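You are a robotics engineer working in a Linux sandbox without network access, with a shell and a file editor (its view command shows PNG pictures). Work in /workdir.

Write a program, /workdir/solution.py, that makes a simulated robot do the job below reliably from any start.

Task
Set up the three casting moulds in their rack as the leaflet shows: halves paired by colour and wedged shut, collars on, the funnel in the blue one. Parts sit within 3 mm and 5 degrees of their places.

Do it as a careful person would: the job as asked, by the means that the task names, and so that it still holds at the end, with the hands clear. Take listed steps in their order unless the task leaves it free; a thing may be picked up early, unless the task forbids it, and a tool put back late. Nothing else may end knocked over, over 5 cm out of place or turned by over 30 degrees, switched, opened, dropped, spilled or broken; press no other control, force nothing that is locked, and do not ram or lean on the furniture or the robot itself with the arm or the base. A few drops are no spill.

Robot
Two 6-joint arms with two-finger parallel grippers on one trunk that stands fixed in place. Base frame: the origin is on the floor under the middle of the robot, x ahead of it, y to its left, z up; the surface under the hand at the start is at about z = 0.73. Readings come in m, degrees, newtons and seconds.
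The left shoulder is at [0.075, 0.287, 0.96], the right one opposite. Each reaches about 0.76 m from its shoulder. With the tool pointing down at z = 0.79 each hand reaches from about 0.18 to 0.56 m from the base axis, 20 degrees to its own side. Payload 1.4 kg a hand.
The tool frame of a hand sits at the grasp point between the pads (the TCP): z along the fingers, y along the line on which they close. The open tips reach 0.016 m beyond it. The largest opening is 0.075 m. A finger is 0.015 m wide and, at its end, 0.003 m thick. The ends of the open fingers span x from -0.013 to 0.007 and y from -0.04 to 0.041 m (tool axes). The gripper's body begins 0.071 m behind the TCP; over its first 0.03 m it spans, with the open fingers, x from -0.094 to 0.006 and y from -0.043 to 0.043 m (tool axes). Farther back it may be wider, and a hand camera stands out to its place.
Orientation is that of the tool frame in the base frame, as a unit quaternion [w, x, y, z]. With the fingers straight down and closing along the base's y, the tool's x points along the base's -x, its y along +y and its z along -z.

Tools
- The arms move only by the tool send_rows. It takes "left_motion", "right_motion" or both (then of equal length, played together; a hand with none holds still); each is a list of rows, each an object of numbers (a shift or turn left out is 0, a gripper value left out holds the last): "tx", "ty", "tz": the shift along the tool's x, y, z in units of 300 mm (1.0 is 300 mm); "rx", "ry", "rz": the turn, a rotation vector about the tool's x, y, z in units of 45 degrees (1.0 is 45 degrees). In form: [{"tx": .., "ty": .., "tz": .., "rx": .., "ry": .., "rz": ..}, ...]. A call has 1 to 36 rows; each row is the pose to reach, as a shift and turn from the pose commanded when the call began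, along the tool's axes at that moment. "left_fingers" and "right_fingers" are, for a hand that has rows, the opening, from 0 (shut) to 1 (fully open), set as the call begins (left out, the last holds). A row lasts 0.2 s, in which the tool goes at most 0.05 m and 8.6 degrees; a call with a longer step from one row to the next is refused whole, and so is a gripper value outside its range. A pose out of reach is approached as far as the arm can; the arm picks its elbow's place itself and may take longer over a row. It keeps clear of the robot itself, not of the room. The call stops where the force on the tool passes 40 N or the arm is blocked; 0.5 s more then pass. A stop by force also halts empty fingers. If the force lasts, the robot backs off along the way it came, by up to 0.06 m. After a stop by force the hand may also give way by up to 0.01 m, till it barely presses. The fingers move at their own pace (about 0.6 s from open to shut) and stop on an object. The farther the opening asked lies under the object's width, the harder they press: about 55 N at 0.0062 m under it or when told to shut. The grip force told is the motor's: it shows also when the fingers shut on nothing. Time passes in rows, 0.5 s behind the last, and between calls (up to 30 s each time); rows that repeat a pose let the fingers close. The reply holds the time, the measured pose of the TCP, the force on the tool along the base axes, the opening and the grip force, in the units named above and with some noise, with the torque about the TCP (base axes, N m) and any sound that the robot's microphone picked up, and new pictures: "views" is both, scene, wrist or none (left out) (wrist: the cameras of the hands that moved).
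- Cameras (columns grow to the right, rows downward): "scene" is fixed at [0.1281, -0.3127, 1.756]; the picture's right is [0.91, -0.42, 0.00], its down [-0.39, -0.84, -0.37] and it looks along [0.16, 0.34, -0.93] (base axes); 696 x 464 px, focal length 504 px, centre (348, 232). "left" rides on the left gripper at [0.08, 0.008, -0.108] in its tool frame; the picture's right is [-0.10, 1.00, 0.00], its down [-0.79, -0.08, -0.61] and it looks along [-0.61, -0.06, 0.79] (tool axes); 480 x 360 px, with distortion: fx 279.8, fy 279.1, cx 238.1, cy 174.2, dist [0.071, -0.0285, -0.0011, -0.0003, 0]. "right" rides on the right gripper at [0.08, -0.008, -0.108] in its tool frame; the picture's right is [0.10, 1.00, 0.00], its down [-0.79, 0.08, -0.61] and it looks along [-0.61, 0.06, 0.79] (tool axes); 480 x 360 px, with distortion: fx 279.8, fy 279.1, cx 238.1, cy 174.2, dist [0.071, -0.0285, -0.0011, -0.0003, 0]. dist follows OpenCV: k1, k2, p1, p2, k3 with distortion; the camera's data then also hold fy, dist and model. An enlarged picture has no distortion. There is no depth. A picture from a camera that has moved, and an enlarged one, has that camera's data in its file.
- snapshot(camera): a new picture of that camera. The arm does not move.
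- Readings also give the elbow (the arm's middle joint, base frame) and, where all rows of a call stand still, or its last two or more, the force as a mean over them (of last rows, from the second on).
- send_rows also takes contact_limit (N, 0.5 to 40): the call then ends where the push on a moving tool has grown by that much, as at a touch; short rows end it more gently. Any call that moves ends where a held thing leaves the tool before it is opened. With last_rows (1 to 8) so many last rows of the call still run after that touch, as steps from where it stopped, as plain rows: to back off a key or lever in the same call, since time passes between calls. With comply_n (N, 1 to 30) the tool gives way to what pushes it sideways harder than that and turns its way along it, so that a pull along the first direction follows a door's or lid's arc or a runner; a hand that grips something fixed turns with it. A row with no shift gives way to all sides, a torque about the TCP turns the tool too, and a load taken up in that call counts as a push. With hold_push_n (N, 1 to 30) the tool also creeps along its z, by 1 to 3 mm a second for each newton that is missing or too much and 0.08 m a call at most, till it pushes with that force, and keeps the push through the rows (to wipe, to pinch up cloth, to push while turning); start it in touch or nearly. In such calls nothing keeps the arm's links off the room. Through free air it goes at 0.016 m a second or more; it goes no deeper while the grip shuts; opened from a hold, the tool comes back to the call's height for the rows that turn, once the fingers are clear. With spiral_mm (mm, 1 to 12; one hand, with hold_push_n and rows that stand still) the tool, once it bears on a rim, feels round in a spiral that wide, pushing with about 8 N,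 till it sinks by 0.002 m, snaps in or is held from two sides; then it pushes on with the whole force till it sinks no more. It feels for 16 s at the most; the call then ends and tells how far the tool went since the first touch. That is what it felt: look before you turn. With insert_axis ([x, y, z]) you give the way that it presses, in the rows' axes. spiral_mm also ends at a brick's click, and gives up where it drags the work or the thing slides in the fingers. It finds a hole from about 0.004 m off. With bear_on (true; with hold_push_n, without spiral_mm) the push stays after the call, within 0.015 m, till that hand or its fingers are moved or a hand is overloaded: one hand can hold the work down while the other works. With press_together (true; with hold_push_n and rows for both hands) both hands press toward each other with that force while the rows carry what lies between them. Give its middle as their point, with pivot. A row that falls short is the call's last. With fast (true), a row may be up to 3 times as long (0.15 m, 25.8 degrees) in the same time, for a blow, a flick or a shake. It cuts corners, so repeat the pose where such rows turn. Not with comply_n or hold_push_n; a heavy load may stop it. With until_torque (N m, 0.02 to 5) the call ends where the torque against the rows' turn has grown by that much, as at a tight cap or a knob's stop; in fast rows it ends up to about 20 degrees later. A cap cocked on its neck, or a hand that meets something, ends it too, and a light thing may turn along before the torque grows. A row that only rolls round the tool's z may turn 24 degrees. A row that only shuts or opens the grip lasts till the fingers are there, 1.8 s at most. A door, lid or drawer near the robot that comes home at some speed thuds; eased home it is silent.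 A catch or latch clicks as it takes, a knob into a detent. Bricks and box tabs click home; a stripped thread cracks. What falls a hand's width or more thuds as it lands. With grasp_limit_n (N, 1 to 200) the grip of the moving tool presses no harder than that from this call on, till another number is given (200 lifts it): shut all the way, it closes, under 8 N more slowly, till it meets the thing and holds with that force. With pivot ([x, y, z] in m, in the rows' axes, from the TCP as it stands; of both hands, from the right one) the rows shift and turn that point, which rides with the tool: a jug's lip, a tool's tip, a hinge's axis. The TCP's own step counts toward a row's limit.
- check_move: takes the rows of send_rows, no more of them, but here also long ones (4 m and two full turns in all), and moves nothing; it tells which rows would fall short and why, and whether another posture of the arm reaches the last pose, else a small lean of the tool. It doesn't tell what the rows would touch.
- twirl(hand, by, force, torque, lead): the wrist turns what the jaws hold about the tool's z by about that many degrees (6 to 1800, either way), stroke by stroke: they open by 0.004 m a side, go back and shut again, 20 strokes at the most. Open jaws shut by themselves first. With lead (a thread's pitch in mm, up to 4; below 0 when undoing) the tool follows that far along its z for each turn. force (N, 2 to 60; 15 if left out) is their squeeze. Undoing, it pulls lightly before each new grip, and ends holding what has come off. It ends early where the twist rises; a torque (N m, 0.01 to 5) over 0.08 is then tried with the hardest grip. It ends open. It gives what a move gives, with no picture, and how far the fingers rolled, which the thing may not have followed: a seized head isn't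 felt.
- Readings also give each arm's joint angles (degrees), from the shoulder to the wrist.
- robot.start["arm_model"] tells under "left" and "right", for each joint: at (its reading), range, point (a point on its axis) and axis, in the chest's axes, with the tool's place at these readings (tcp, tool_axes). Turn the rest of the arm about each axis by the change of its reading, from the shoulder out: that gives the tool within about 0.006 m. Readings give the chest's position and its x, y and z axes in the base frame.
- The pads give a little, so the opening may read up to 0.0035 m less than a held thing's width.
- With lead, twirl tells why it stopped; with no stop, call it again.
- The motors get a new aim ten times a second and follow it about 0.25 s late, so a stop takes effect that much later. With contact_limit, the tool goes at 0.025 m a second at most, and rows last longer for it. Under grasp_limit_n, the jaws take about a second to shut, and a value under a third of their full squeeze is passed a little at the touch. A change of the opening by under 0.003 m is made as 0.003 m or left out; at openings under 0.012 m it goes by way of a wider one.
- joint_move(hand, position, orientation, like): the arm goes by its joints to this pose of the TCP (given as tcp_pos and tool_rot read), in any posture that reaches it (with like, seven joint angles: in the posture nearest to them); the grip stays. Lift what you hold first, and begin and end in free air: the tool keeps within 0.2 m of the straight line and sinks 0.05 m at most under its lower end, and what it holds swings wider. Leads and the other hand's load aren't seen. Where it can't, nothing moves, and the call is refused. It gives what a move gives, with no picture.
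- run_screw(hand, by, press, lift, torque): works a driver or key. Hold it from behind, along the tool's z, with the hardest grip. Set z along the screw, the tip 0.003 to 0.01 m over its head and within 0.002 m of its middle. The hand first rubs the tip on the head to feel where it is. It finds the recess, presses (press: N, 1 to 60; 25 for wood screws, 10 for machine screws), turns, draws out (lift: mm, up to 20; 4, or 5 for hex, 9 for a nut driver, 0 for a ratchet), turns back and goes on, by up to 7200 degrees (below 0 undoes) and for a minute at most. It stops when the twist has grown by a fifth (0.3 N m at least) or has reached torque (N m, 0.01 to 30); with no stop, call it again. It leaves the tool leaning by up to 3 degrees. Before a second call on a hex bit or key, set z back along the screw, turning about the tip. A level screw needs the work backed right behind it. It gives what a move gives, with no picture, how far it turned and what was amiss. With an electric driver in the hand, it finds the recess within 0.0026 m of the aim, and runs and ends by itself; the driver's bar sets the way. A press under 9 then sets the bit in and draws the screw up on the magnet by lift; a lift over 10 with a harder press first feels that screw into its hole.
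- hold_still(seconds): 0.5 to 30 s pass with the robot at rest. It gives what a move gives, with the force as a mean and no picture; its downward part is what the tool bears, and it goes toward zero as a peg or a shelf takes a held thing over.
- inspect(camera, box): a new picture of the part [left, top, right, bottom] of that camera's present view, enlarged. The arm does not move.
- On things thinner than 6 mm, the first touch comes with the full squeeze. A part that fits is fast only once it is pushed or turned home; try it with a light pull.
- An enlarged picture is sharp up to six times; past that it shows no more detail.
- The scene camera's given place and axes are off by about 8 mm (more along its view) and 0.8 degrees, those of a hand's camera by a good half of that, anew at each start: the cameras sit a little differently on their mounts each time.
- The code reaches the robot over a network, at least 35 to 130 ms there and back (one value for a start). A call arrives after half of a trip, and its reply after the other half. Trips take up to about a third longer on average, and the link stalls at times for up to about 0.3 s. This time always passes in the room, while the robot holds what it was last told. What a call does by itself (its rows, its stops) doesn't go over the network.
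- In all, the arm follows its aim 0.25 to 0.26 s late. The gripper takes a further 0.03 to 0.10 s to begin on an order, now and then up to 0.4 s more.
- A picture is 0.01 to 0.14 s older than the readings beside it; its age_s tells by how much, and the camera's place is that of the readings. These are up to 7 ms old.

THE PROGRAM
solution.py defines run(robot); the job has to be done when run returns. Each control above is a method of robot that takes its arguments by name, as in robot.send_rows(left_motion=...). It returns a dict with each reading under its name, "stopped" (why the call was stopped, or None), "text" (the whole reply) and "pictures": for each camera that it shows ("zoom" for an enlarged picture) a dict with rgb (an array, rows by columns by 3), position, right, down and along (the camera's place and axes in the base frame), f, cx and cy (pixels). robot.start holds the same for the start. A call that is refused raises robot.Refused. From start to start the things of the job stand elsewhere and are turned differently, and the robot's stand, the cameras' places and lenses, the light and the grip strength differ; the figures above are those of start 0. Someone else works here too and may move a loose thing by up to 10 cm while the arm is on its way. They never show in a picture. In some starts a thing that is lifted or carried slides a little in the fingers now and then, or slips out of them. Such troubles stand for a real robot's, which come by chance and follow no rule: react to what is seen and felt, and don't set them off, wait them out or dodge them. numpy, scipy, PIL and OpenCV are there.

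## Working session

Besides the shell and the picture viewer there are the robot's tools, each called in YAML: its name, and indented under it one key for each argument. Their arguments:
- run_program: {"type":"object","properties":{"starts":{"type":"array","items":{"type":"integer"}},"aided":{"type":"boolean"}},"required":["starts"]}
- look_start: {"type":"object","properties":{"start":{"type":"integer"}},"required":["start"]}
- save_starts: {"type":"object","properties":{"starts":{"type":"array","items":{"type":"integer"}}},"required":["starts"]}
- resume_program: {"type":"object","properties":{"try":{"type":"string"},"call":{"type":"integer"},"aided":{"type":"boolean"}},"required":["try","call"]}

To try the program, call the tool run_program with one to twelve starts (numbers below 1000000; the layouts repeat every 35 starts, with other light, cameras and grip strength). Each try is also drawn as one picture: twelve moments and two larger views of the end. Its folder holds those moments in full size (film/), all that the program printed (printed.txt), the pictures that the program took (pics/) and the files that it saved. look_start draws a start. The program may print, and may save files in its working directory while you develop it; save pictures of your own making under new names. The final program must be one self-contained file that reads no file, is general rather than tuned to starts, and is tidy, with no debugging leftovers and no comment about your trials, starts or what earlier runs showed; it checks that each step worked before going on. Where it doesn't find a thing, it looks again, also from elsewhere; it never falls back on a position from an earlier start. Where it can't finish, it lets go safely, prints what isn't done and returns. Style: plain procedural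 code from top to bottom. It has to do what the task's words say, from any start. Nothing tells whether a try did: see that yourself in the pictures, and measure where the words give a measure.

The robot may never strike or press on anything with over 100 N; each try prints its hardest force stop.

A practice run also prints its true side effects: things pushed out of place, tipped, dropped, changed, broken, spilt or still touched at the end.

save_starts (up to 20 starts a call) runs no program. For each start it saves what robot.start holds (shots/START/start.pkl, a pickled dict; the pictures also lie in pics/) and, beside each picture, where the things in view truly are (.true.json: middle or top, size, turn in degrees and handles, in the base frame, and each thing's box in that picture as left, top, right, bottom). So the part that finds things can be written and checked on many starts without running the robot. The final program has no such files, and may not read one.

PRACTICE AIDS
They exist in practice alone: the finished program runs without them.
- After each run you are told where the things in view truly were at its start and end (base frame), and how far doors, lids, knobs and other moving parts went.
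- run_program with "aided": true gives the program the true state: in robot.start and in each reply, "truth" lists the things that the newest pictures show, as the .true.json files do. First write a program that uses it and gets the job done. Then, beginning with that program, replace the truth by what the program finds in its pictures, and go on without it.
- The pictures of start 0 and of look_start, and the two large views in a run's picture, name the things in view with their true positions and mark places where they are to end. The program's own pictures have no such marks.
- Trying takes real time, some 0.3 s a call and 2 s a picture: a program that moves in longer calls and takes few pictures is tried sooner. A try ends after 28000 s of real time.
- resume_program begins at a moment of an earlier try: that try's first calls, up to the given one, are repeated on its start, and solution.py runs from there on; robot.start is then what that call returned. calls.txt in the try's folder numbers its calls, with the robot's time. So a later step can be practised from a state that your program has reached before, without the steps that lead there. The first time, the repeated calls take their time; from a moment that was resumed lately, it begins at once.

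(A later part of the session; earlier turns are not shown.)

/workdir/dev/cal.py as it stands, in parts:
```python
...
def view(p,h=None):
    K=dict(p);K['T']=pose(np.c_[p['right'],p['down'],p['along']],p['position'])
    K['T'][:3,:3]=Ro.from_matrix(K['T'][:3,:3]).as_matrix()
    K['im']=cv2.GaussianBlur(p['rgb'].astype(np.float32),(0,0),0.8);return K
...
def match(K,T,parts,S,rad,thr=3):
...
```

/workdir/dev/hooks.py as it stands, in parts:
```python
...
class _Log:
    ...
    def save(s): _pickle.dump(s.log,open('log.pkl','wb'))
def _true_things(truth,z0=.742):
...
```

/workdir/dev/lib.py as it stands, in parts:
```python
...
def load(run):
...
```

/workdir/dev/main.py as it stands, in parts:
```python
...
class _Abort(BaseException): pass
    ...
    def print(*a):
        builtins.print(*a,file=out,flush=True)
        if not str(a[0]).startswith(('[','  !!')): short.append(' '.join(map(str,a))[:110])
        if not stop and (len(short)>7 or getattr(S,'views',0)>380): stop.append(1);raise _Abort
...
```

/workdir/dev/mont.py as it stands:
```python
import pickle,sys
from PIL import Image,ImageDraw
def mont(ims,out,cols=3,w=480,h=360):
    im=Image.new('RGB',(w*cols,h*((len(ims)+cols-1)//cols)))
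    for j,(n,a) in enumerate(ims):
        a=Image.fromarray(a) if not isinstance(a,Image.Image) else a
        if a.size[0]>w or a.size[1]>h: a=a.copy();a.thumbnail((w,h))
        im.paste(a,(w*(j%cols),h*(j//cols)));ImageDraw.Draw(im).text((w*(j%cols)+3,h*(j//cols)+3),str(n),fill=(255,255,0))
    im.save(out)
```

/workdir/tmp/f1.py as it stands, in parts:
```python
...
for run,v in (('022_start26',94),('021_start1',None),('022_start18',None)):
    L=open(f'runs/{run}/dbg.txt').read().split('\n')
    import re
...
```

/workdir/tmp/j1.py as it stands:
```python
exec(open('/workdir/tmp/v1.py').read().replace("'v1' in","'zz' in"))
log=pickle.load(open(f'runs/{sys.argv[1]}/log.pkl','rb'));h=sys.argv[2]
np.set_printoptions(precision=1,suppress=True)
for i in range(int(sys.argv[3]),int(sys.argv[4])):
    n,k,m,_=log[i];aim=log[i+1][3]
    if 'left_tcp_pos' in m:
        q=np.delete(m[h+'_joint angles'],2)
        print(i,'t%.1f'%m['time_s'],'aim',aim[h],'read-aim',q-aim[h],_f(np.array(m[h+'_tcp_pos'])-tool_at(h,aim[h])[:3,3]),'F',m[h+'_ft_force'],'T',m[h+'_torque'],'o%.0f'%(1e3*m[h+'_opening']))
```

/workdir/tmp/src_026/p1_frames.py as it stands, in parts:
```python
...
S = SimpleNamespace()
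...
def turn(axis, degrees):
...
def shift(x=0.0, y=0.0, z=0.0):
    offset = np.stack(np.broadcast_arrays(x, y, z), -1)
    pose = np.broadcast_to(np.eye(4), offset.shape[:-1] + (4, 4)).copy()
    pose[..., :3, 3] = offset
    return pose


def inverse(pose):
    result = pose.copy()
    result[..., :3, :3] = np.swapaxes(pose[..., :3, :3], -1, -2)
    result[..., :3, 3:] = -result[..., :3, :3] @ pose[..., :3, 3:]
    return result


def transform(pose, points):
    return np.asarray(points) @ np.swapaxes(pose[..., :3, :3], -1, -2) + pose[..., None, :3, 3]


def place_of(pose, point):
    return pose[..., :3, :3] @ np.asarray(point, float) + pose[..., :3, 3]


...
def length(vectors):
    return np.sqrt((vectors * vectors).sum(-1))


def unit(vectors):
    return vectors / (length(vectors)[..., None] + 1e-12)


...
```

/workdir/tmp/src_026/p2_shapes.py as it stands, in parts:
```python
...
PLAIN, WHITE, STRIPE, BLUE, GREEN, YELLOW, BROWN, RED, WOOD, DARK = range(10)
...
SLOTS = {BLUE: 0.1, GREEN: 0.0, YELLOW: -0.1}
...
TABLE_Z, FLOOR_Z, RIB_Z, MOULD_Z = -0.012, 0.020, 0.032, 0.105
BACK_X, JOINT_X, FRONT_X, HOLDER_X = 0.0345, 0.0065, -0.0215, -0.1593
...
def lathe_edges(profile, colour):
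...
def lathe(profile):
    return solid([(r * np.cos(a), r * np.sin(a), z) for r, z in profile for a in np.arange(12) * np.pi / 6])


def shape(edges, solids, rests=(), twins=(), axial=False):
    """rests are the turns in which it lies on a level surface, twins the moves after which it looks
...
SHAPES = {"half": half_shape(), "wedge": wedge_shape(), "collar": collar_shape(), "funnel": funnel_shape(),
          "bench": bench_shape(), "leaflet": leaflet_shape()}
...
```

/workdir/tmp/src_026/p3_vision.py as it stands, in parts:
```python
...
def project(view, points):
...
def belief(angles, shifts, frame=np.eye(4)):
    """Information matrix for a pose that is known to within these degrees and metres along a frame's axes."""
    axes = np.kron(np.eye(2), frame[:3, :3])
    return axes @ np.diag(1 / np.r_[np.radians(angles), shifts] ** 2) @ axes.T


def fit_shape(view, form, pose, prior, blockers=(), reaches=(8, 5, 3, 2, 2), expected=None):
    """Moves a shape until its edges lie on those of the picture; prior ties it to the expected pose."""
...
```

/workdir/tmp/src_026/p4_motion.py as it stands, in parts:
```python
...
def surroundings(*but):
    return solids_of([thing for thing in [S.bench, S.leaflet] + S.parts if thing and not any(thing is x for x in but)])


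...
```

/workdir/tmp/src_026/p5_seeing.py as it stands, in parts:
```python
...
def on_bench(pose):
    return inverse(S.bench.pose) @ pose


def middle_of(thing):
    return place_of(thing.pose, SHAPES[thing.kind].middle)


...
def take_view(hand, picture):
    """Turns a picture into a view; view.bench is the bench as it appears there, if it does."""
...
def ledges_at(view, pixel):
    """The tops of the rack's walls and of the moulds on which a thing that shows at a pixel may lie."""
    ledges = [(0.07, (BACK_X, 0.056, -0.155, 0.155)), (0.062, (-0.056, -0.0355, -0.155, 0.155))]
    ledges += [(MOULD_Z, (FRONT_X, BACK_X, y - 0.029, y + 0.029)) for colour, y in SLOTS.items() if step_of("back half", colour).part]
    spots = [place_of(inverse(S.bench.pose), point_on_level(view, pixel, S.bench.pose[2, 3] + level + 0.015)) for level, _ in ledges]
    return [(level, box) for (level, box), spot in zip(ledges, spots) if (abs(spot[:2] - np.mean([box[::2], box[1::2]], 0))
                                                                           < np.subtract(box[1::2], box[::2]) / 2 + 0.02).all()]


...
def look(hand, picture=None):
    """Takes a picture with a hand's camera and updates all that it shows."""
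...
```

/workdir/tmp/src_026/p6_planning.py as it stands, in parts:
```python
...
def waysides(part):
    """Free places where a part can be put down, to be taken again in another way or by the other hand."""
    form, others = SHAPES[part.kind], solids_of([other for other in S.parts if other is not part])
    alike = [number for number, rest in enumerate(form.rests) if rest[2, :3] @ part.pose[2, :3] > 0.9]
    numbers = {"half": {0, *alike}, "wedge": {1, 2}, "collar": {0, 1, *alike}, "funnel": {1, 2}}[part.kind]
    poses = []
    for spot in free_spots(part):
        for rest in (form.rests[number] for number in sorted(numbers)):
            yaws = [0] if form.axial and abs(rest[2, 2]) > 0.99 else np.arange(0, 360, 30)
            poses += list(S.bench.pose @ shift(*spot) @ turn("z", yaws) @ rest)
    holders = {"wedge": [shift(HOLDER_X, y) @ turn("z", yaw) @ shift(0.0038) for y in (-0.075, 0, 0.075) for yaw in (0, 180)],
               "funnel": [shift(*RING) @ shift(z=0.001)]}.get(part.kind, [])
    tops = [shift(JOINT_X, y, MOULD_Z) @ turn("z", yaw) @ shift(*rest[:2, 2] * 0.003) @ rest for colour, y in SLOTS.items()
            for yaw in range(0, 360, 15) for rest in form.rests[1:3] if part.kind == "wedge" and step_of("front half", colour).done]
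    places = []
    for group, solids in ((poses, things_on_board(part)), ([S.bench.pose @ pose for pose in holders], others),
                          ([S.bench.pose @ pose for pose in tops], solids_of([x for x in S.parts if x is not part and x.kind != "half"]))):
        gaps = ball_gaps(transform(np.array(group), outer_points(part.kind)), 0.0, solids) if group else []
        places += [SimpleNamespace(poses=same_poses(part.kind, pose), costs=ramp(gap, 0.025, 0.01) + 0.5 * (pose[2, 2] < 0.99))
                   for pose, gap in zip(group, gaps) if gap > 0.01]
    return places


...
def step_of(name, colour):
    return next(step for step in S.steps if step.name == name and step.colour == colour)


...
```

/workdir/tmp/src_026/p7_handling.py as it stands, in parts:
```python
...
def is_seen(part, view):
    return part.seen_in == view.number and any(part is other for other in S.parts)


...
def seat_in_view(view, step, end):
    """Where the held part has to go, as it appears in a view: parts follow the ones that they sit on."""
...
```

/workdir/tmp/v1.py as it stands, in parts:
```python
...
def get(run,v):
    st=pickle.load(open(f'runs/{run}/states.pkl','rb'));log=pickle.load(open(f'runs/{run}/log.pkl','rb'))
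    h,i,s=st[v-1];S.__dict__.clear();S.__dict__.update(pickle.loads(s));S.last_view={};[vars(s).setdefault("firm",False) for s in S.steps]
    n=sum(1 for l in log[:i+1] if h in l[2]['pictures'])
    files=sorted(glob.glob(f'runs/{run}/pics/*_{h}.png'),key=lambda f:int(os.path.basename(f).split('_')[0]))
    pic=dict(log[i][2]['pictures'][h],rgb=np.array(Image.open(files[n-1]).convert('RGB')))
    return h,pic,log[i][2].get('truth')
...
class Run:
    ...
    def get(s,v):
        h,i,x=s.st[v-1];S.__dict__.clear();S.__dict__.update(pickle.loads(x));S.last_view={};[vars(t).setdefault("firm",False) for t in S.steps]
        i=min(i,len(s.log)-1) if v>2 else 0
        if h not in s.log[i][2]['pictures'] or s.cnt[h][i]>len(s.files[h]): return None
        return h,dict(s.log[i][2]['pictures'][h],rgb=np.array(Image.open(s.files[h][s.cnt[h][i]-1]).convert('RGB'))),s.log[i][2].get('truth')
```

View /workdir/tmp/b.png

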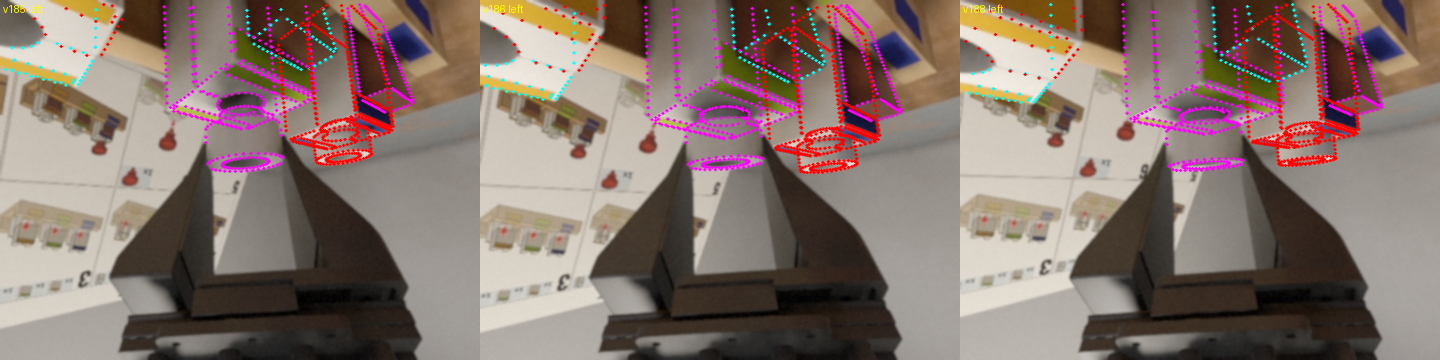

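View /workdir/tmp/a.png

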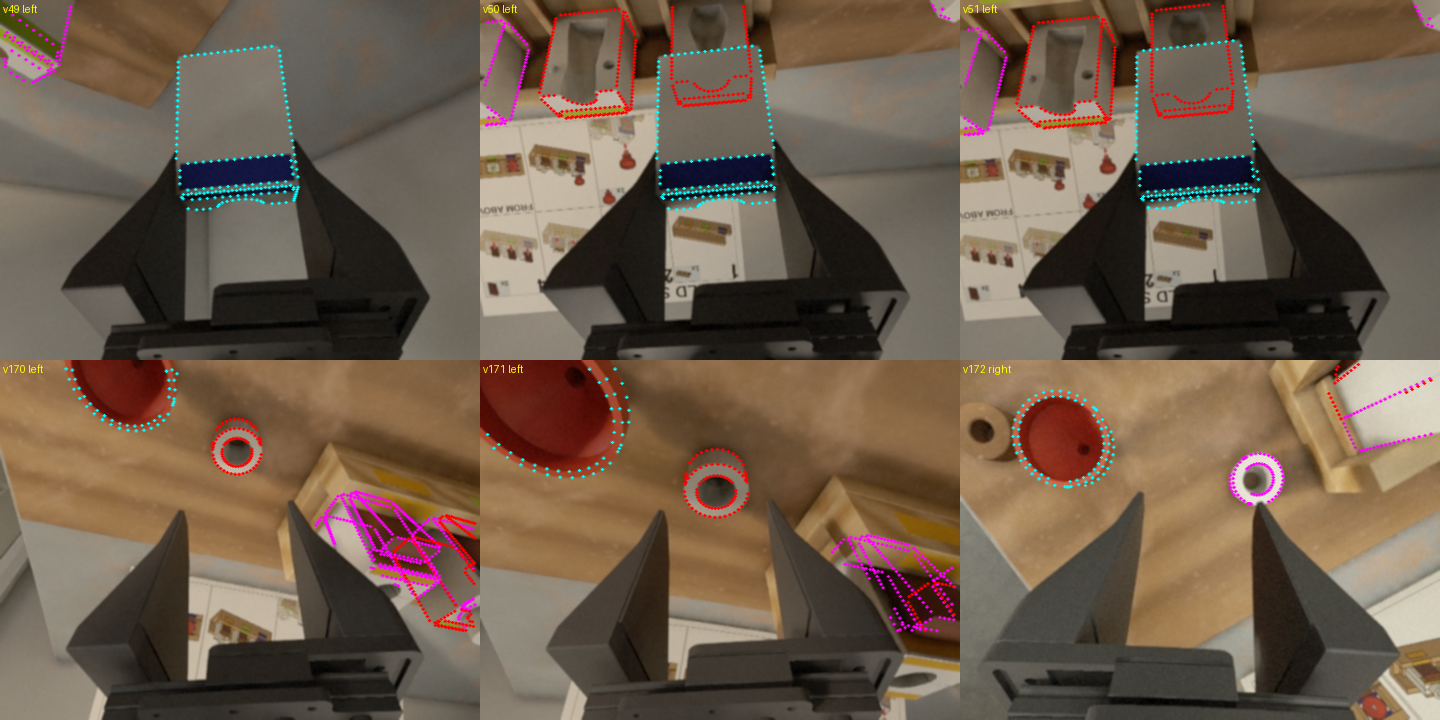

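```bash
cd /workdir && python tmp/j1.py 026_start38 left 148 156 | cut -c1-150; cat > tmp/c1.py <<'EOF'
exec(open('tmp/v1.py').read().replace("'v1' in","'zz' in"))
import re
kind=sys.argv[1]
for run in sys.argv[2:]:
    R=Run(run);L=open(f'runs/{run}/dbg.txt').read().split('\n');cur=None;out=[];prev=None
    for l in L:
        m=re.match(r'\[(\d+) v(\d+)\] (\w+( half)?) (blue|green|yellow) (\w+) (\w+)',l)
        if m: cur=(m[3],{'blue':BLUE,'green':GREEN,'yellow':YELLOW}[m[5]]) if m[7]=='final' else None
        if cur and cur[0]==kind and 'lowered' in l and prev and 'lined' in prev:
            v=int(re.findall(r'v(\d+)',prev)[0]);g=R.get(v);view=look(*g[:2]);step=step_of(*cur)
            th=_true_things(g[2]);c=[t for t in th if t.kind==kind];hs=[t for t in th if t.kind=='half' and t.colour==cur[1]]
            if c and len(hs)==2:
                seat=seat_in_view(view,step,step.pose);hole=np.mean([t.centre for t in hs],0);mid=middle_of(S.held)
                t=min(c,key=lambda t:length(t.centre-mid));e=((mid-seat[:3,3])-(t.centre-hole))[:2]
                s=unit(mid-view.camera[:3,3]);h=unit(s[:2]);z=float(re.findall(r'\((\S+) (\S+) (\S+)\)',l)[0][2])
                out.append('%2.0f° %4.1f %4.1f%s'%(np.degrees(np.arccos(-s[2])),1e3*e@h,1e3*(h[0]*e[1]-h[1]*e[0]),'X' if z<-5 else ' '))
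                cur=None
        prev=l
    print(run[4:],' | '.join(out),flush=True)
EOF
cd runs; A=$(ls -d 021_start{14,16,23,24,8} 022_start{10,17,18,25,28}); B=$(ls -d 022_start{34,6} 026_start{36,38,40,42,52,54,61}); cd ..; python tmp/c1.py collar $A > tmp/o1.txt 2>&1 & python tmp/c1.py collar $B > tmp/o2.txt 2>&1; wait; cat tmp/o1.txt tmp/o2.txt
```

```text
149 t257.3 aim [  4.7 -15.1 129.7  33.8  92.3   2.7] read-aim [ 0.   0.6 -0.2  1.1  0.  -0.1] (-4.3 0.1 -3.6) F [2.1, 1.1, -0.5] T [0.03, 0.04, -0.03]
151 t258.5 aim [  4.6 -13.8 131.7  31.4  92.1   3.1] read-aim [-0.1 -0.  -0.5  1.6  0.1 -0.1] (-4.0 0.9 0.6) F [0.6, -0.6, 0.5] T [0.01, 0.08, 0.02] o
152 t260.8 aim [  4.6  -8.  142.   15.3  92.3   2.7] read-aim [-0.3 -1.7 -1.4  3.2 -0.2 -0.5] (-0.9 1.2 11.3) F [-1.5, 0.2, 11.6] T [-0.22, 0.51, -0.0
153 t262.4 aim [  4.6  -8.  142.   15.3  92.3   2.7] read-aim [-0.2 -1.7 -1.4  3.1 -0.2 -0.4] (-0.8 0.7 11.2) F [-2.3, 0.4, 10.8] T [-0.18, 0.49, -0.0
154 t264.7 aim [  4.4 -15.2 131.2  31.8  92.1   2.2] read-aim [-0.   0.7  0.8  0.1 -0.1  0.1] (-5.0 0.0 -8.3) F [-0.4, 0.4, -3.6] T [0.02, -0.06, -0.0
start14 23°  1.7 -0.4  | 28°  0.9 -0.3  | 25°  1.2 -0.6 
start16 26°  1.1  0.0  | 25°  2.4  0.3X | 14°  1.1 -0.3 
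start23 27°  1.5 -0.3X | 26°  1.9  0.3  | 14°  0.4 -0.3 
start24 14°  0.9 -0.1  | 14°  0.9 -0.0  | 16°  0.3 -0.2 
start8 28°  1.4 -0.4  | 39°  2.4  0.4  | 17°  0.9  0.4  |  7°  0.6  0.3 
start10 26°  1.8 -0.7X | 16°  0.9 -0.4  | 15°  0.1 -0.5 
start17 25°  1.7 -0.6  | 25°  1.0 -0.3 
start18 85°  4.1  0.1X |  4°  0.6 -0.6  | 87°  2.3  0.6X
start25 23°  0.7 -0.7X | 25°  1.5 -0.2  | 14°  0.6  0.4 
start28 26°  1.9  0.1X | 26°  1.8 -0.7X | 17°  2.0 -0.0X
start34 11° -0.3 -0.2  | 11° -1.1 -0.5  | 10° -0.7 -0.8 
start6 26°  2.2 -0.5X | 26°  1.2  0.2X | 15°  0.5 -0.3 
start36 72°  2.9 -0.5  | 15° -0.0 -0.1  | 17°  0.9 -0.8 
start38 26°  2.5 -0.0X | 25°  2.3 -0.7X | 25°  1.5  0.2 
start40 15°  0.6  0.1  |  5° -0.5 -0.0  | 14°  0.2  0.4 
start42 25°  1.4 -0.0  | 27°  1.6 -0.3X | 15° -0.5 -0.5 
start52 26°  2.2 -0.4  | 26°  1.8  0.0  | 25°  1.2 -0.4 
start54 15°  0.7 -0.5  | 15°  1.3 -0.5  | 14°  0.5  0.3 
start61 72°  3.2  0.4  | 71°  3.9 -0.5X |  2°  0.0  0.0  | 73°  4.8 -0.7X | 73°  4.6 -0.3X | 51°  2.9  0.0 
```

```bash
cd /workdir && python - <<'EOF'
import json
seen=set()
for x in json.load(open('shots/0/pics/000_scene.true.json'))['things']:
    if x['name'] not in seen: seen.add(x['name']);print(x['name'],x.get('size'))
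EOF
cat > tmp/c2.py <<'EOF'
exec(open('tmp/v1.py').read().replace("'v1' in","'zz' in"))
import re
# collects held views for model tuning
data=[]
for run in sys.argv[2:]:
    R=Run(run);L=open(f'runs/{run}/dbg.txt').read().split('\n');prev=None
    if R.B is None: R.B=shift(.469,.28,.742)
    for l in L:
        if 'lowered' in l and prev and 'lined' in prev and 'NOB' not in prev:
            v=int(re.findall(r'v(\d+)',prev)[0]);g=R.get(v);view=take_view(*g[:2]);p=S.held
            c=[t for t in _true_things(g[2]) if t.kind==p.kind]
            if c and view.bench is not None:
                mid=place_of(inverse(view.bench),middle_of(p));t=min(c,key=lambda t:length(place_of(inverse(R.B),t.centre)-mid))
                true=place_of(view.bench@inverse(R.B),t.centre)
                if length(true-middle_of(p))<.015 and t.tilt<5: data.append((run,v,p.kind,true))
        prev=l
pickle.dump(data,open(sys.argv[1],'wb'))
EOF
cd runs; A=$(ls -d 021_start{14,16,23,24,8} 022_start{10,17,25,28}); B=$(ls -d 022_start{34,6} 026_start{36,38,40,42,52,54,61}); cd ..; python tmp/c2.py tmp/h1.pkl $A & python tmp/c2.py tmp/h2.pkl $B; wait
cat > tmp/c3.py <<'EOF'
exec(open('tmp/v1.py').read().replace("'v1' in","'zz' in"))
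D=pickle.load(open('tmp/h1.pkl','rb'))+pickle.load(open('tmp/h2.pkl','rb'));RR={}
def views(kind,n=40):
    d=[x for x in D if x[2]==kind];d=d[::max(1,len(d)//n)]
    for run,v,k,true in d:
        if run not in RR: RR.clear();RR[run]=Run(run)
        g=RR[run].get(v);view=take_view(*g[:2]);yield run,view,S.held.pose.copy(),true,surroundings(S.held)
def test(V,form):
    E=[]
    for run,view,pose,true,bl in V:
        for it in range(2):
            fit=fit_shape(view,form,pose,belief((1,3,1),(.003,.001,.003),view.tool),bl,(6,4,3,2,2),pose);pose=fit.pose if fit.count else pose
        s=unit(true-view.camera[:3,3]);r=unit(np.cross(view.camera[:3,1],s));d=np.cross(s,r)
        E.append(np.r_[1e3*np.array([s,r,d])@(place_of(pose,form.middle)-true),fit.support])
    E=np.array(E);return 'n%d depth %.1f±%.1f right %.1f±%.1f down %.1f±%.1f support %.3f'%(len(E),*np.c_[np.median(E[:,:3],0),E[:,:3].std(0)].ravel(),E[:,3].mean())
if 'c3' in sys.argv[0]:
    for kind in sys.argv[1:]: print(kind,test(list(views(kind)),SHAPES[kind]),flush=True)
EOF
python tmp/c3.py collar funnel & python tmp/c3.py half wedge; wait
```

```text
blue-striped mould half [0.058, 0.031, 0.085]
wooden wedge [0.04, 0.018, 0.07]
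pouring collar [0.039, 0.039, 0.026]
green-striped mould half [0.058, 0.031, 0.085]
yellow-striped mould half [0.058, 0.031, 0.085]
slip funnel [0.056, 0.056, 0.06]
casting rack [0.31, 0.112, 0.07]
casting mould board [0.84, 0.33, 0.036]
casting mould leaflet [0.42, 0.193, 0.265]
half n56 depth -1.0±1.2 right 0.2±0.6 down 1.2±0.9 support 0.799
collar n49 depth 1.2±1.9 right -0.1±0.6 down 0.7±0.5 support 0.783
funnel n16 depth -0.4±0.8 right 0.4±0.6 down 0.3±0.4 support 0.726
wedge n68 depth -0.3±1.4 right -0.0±0.4 down 1.0±0.5 support 0.874
```

```bash
cd /workdir && cat > tmp/c4.py <<'EOF'
exec(open('tmp/v1.py').read().replace("'v1' in","'zz' in"))
import re
out=[]
for run in sys.argv[2:]:
    R=Run(run);L=open(f'runs/{run}/dbg.txt').read().split('\n');cur=None;prev=None
    if R.B is None: R.B=shift(.469,.28,.742)
    for l in L:
        m=re.match(r'\[(\d+) v(\d+)\] (\w+( half)?) (blue|green|yellow) (\w+) (\w+)',l)
        if m: cur=(m[3],{'blue':BLUE,'green':GREEN,'yellow':YELLOW}[m[5]]) if m[7]=='final' else None
        if 'grip ' in l: v0=int(re.findall(r'v(\d+)',l)[0])+1
        if cur and cur[0]=='collar' and 'lowered' in l and prev and 'lined' in prev:
            R.get(v0);grip0=S.held.grip.copy()
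            v=int(re.findall(r'v(\d+)',prev)[0]);g=R.get(v);view=look(*g[:2]);step=step_of(*cur)
            th=_true_things(g[2]);c=[t for t in th if t.kind=='collar'];hs=[t for t in th if t.kind=='half' and t.colour==cur[1]]
            if c and len(hs)==2:
                mid=middle_of(S.held);t=min(c,key=lambda t:length(t.centre-mid));H=[step_of(n,cur[1]).part for n in ('back half','front half')]
                out.append(dict(run=run,v=v,cam=view.camera,bench=view.bench,B=S.bench.pose,TB=R.B,mid=mid,mid0=place_of(view.tool@grip0,SHAPES['collar'].middle),true=t.centre,thole=np.mean([t.centre for t in hs],0),
                  fits=[h.fit.pose if is_seen(h,view) and h.fit.weakest>.3 else None for h in H],filt=[on_bench(h.pose) for h in H],y=SLOTS[cur[1]]))
                cur=None
        prev=l
pickle.dump(out,open(sys.argv[1],'wb'))
EOF
cd runs; A=$(ls -d 021_start{14,16,23,24,8} 022_start{10,17,18,25,28}); B=$(ls -d 022_start{34,6} 026_start{36,38,40,42,52,54,61}); cd ..; python tmp/c4.py tmp/k1.pkl $A & python tmp/c4.py tmp/k2.pkl $B; wait
cat > tmp/c5.py <<'EOF'
exec(open('dev/lib.py').read())
D=pickle.load(open('tmp/k1.pkl','rb'))+pickle.load(open('tmp/k2.pkl','rb'))
top=(0.014,0,0.085)
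def holes(d):
    b=d['B'] if d['bench'] is None else d['bench']
    A=np.mean([place_of(f if f is not None else b@g,top) for f,g in zip(d['fits'],d['filt'])],0)
    F=np.mean([place_of(b@g,top) for g in d['filt']],0)
    y=place_of(inverse(b),F)[1];ya=place_of(inverse(b),A)[1]
    return dict(fit=A,filt=F,nomx=place_of(b,(JOINT_X,y,MOULD_Z)),nomx_fity=place_of(b,(JOINT_X,ya,MOULD_Z)),nom=place_of(b,(JOINT_X,d['y'],MOULD_Z)))
for held in ('mid','mid0'):
  for k in holes(D[0]):
    E=[]
    for d in D:
        e=((d[held]-holes(d)[k])-(d['true']-d['thole']))[:2];s=unit(d['mid']-d['cam'][:3,3]);h=unit(s[:2])
        E.append((np.degrees(np.arccos(-s[2])),1e3*e@h,1e3*(h[0]*e[1]-h[1]*e[0])))
    E=np.array(E);print(held,k.ljust(10),' | '.join('%4.1f±%.1f %4.1f±%.1f'%(E[m,1].mean(),E[m,1].std(),E[m,2].mean(),E[m,2].std()) for m in (E[:,0]<20,(E[:,0]>=20)&(E[:,0]<45),E[:,0]>45)))
print(np.mean([d['bench'] is None for d in D]),np.mean([f is None for d in D for f in d['fits']]))
print('collar z err',np.mean([1e3*(place_of(inverse(d['bench']),d['mid'])-place_of(inverse(d['TB']),d['true']))[2] for d in D if d['bench'] is not None]))
print('hole z',np.mean([1e3*(place_of(inverse(d['bench']),holes(d)['fit'])[2]-MOULD_Z) for d in D if d['bench'] is not None]))
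EOF
python tmp/c5.py
```

```text
mid fit         0.4±0.7 -0.2±0.4 |  1.7±0.5 -0.2±0.3 |  3.6±0.8 -0.1±0.4
mid filt        0.4±0.7 -0.2±0.4 |  1.6±0.5 -0.2±0.4 |  3.6±1.0 -0.1±0.5
mid nomx        0.4±0.7 -0.2±0.5 |  1.6±0.5 -0.2±0.4 |  3.4±0.9 -0.0±0.4
mid nomx_fity   0.4±0.6 -0.2±0.4 |  1.6±0.5 -0.2±0.4 |  3.5±0.8 -0.1±0.4
mid nom         0.5±0.7 -0.1±0.5 |  1.6±0.6 -0.2±0.4 |  3.3±0.9 -0.1±0.6
mid0 fit        -1.6±1.2 -0.2±0.6 | -1.4±1.0 -0.3±0.4 |  3.4±1.6  0.1±0.5
mid0 filt       -1.6±1.2 -0.2±0.6 | -1.4±1.1 -0.3±0.4 |  3.4±1.6  0.1±0.7
mid0 nomx       -1.6±1.2 -0.2±0.7 | -1.4±1.1 -0.2±0.4 |  3.2±1.6  0.2±0.5
mid0 nomx_fity  -1.7±1.1 -0.2±0.6 | -1.4±1.1 -0.2±0.4 |  3.2±1.6  0.2±0.5
mid0 nom        -1.6±1.2 -0.2±0.6 | -1.4±1.2 -0.2±0.4 |  3.0±1.6  0.1±0.7
0.016666666666666666 0.15833333333333333
collar z err -0.6175502113571941
hole z 0.6127575777835995
```

```bash
cd /workdir && cat > tmp/c6.py <<'EOF'
exec(open('tmp/v1.py').read().replace("'v1' in","'zz' in"))
D=pickle.load(open('tmp/k1.pkl','rb'))+pickle.load(open('tmp/k2.pkl','rb'));RR={};V=[]
for d in D:
    if d['run'] not in RR: RR.clear();RR[d['run']]=Run(d['run'])
    g=RR[d['run']].get(d['v']);view=take_view(*g[:2]);b=d['B'] if d['bench'] is None else d['bench']
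    hole=np.mean([place_of(b@g,(0.014,0,0.085)) for g in d['filt']],0)
    V.append((view,S.held.pose.copy(),np.r_[(hole+d['true']-d['thole'])[:2],place_of(b@inverse(d['TB']),d['true'])[2]],surroundings(S.held)))
def collar(R=.0195,r=.012,s=.0118,h=.008):
    profile=[(0.0075,0),(s,0),(s,h),(R,h),(R,0.026),(r,0.026)]
    edges=lathe_edges(profile,WHITE);edges=edges[np.hypot(edges[:,0],edges[:,1])>0.01]
    return shape([edges],[lathe(profile[1:3]),lathe(profile[3:5])],turn("y",(0,90,180)),axial=True)
def test(form):
    E=[]
    for view,pose,true,bl in V:
        for it in range(2):
            fit=fit_shape(view,form,pose,belief((1,3,1),(.003,.001,.003),view.tool),bl,(6,4,3,2,2),pose);pose=fit.pose if fit.count else pose
        s=unit(true-view.camera[:3,3]);e=place_of(pose,form.middle)-true
        E.append((np.degrees(np.arccos(-s[2])),1e3*e[:2]@unit(s[:2]),1e3*e[2],fit.support))
    E=np.array(E);return ' | '.join('h %4.1f±%.1f z %4.1f±%.1f s%.3f'%(E[m,1].mean(),E[m,1].std(),E[m,2].mean(),E[m,2].std(),E[m,3].mean()) for m in (E[:,0]<20,(E[:,0]>=20)&(E[:,0]<45),E[:,0]>45))
for k in eval(sys.argv[1]): print(k,test(collar(**k)),flush=True)
EOF
python tmp/c6.py "[{},dict(R=.0192),dict(R=.019),dict(r=.0117),dict(r=.0123),dict(R=.0192,r=.0118,s=.0116)]" > tmp/o1.txt & python tmp/c6.py "[dict(s=.0115),dict(s=.0121),dict(h=.0075),dict(h=.0085),dict(R=.019,r=.0117,s=.0115)]" > tmp/o2.txt; wait; cat tmp/o1.txt tmp/o2.txt
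```

```text
{} h  0.4±0.7 z  0.0±0.7 s0.835 | h  1.6±0.6 z -1.2±0.7 s0.783 | h  3.5±1.1 z -0.6±0.6 s0.701
{'R': 0.0192} h  0.0±0.8 z  1.4±1.1 s0.726 | h  1.1±0.5 z -0.1±0.8 s0.708 | h  3.1±0.9 z -0.5±0.6 s0.692
{'R': 0.019} h -0.2±0.7 z  2.1±1.5 s0.649 | h  0.6±0.4 z  0.8±0.9 s0.645 | h  2.8±1.2 z -0.4±0.5 s0.681
{'r': 0.0117} h  0.1±0.7 z  1.3±0.7 s0.849 | h  1.1±0.8 z -0.2±1.1 s0.771 | h  3.3±0.9 z -0.5±0.5 s0.715
{'r': 0.0123} h  0.6±0.8 z -0.9±1.5 s0.643 | h  2.1±0.5 z -2.1±0.8 s0.662 | h  3.6±1.1 z -0.7±0.6 s0.660
{'R': 0.0192, 'r': 0.0118, 's': 0.0116} h -0.1±0.7 z  2.1±0.7 s0.842 | h  0.7±0.5 z  0.6±0.8 s0.776 | h  2.7±1.0 z -0.3±0.5 s0.714
{'s': 0.0115} h  0.4±0.7 z  0.0±0.7 s0.835 | h  1.6±0.6 z -1.2±0.7 s0.783 | h  3.5±1.2 z -0.6±0.5 s0.699
{'s': 0.0121} h  0.4±0.7 z  0.0±0.7 s0.835 | h  1.6±0.6 z -1.2±0.7 s0.783 | h  4.0±0.7 z -0.7±0.6 s0.714
{'h': 0.0075} h  0.4±0.8 z  0.0±0.7 s0.834 | h  1.7±0.7 z -1.3±0.8 s0.770 | h  5.9±1.7 z -1.1±0.7 s0.708
{'h': 0.0085} h  0.4±0.7 z  0.0±0.7 s0.835 | h  1.4±0.5 z -0.9±0.7 s0.796 | h  3.4±0.9 z -0.5±0.4 s0.669
{'R': 0.019, 'r': 0.0117, 's': 0.0115} h -0.4±0.7 z  3.3±0.8 s0.832 | h  0.1±0.5 z  1.7±0.8 s0.766 | h  2.4±1.3 z -0.2±0.5 s0.715
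```

```bash
cd /workdir && cat > tmp/g1.py <<'EOF'
exec(open('tmp/v1.py').read().replace("'v1' in","'zz' in"))
ims=[]
for run,v in (('026_start51',90),('026_start51',81),('026_start51',88),('026_start38',50)):
    R=Run(run);g=R.get(v);view=look(*g[:2])
    ps=[p for p in S.parts if p.kind=='half' and is_seen(p,view) and p is not S.held and place_of(inverse(p.fit.pose),view.camera[:3,3])[0]>.05]
    p=max(ps,key=lambda p:p.fit.count*p.fit.score)
    Z,Y=np.mgrid[0.09:-0.005:-0.0002,-0.035:0.035:0.0002];P=np.c_[0*Y.ravel()+.014,Y.ravel(),Z.ravel()]
    u=project(view,transform(p.fit.pose,P))[0].reshape(*Y.shape,2).astype(np.float32)
    im=cv2.remap(view.smooth,u,None,cv2.INTER_CUBIC);lo,hi=np.percentile(im[40:-40,40:-40],(1,99));im=np.clip((im-lo)/(hi-lo)*255,0,255).astype(np.uint8).copy()
    for z in range(0,90,10):
        for y in range(-30,31,10): cv2.circle(im,(int((y+35)*5),int((90-z)*5)),1,(255,0,0),-1)
    ims.append(im)
Image.fromarray(np.hstack(ims)).save('tmp/a.png')
EOF
python tmp/g1.py
```

```text
(no output)
```

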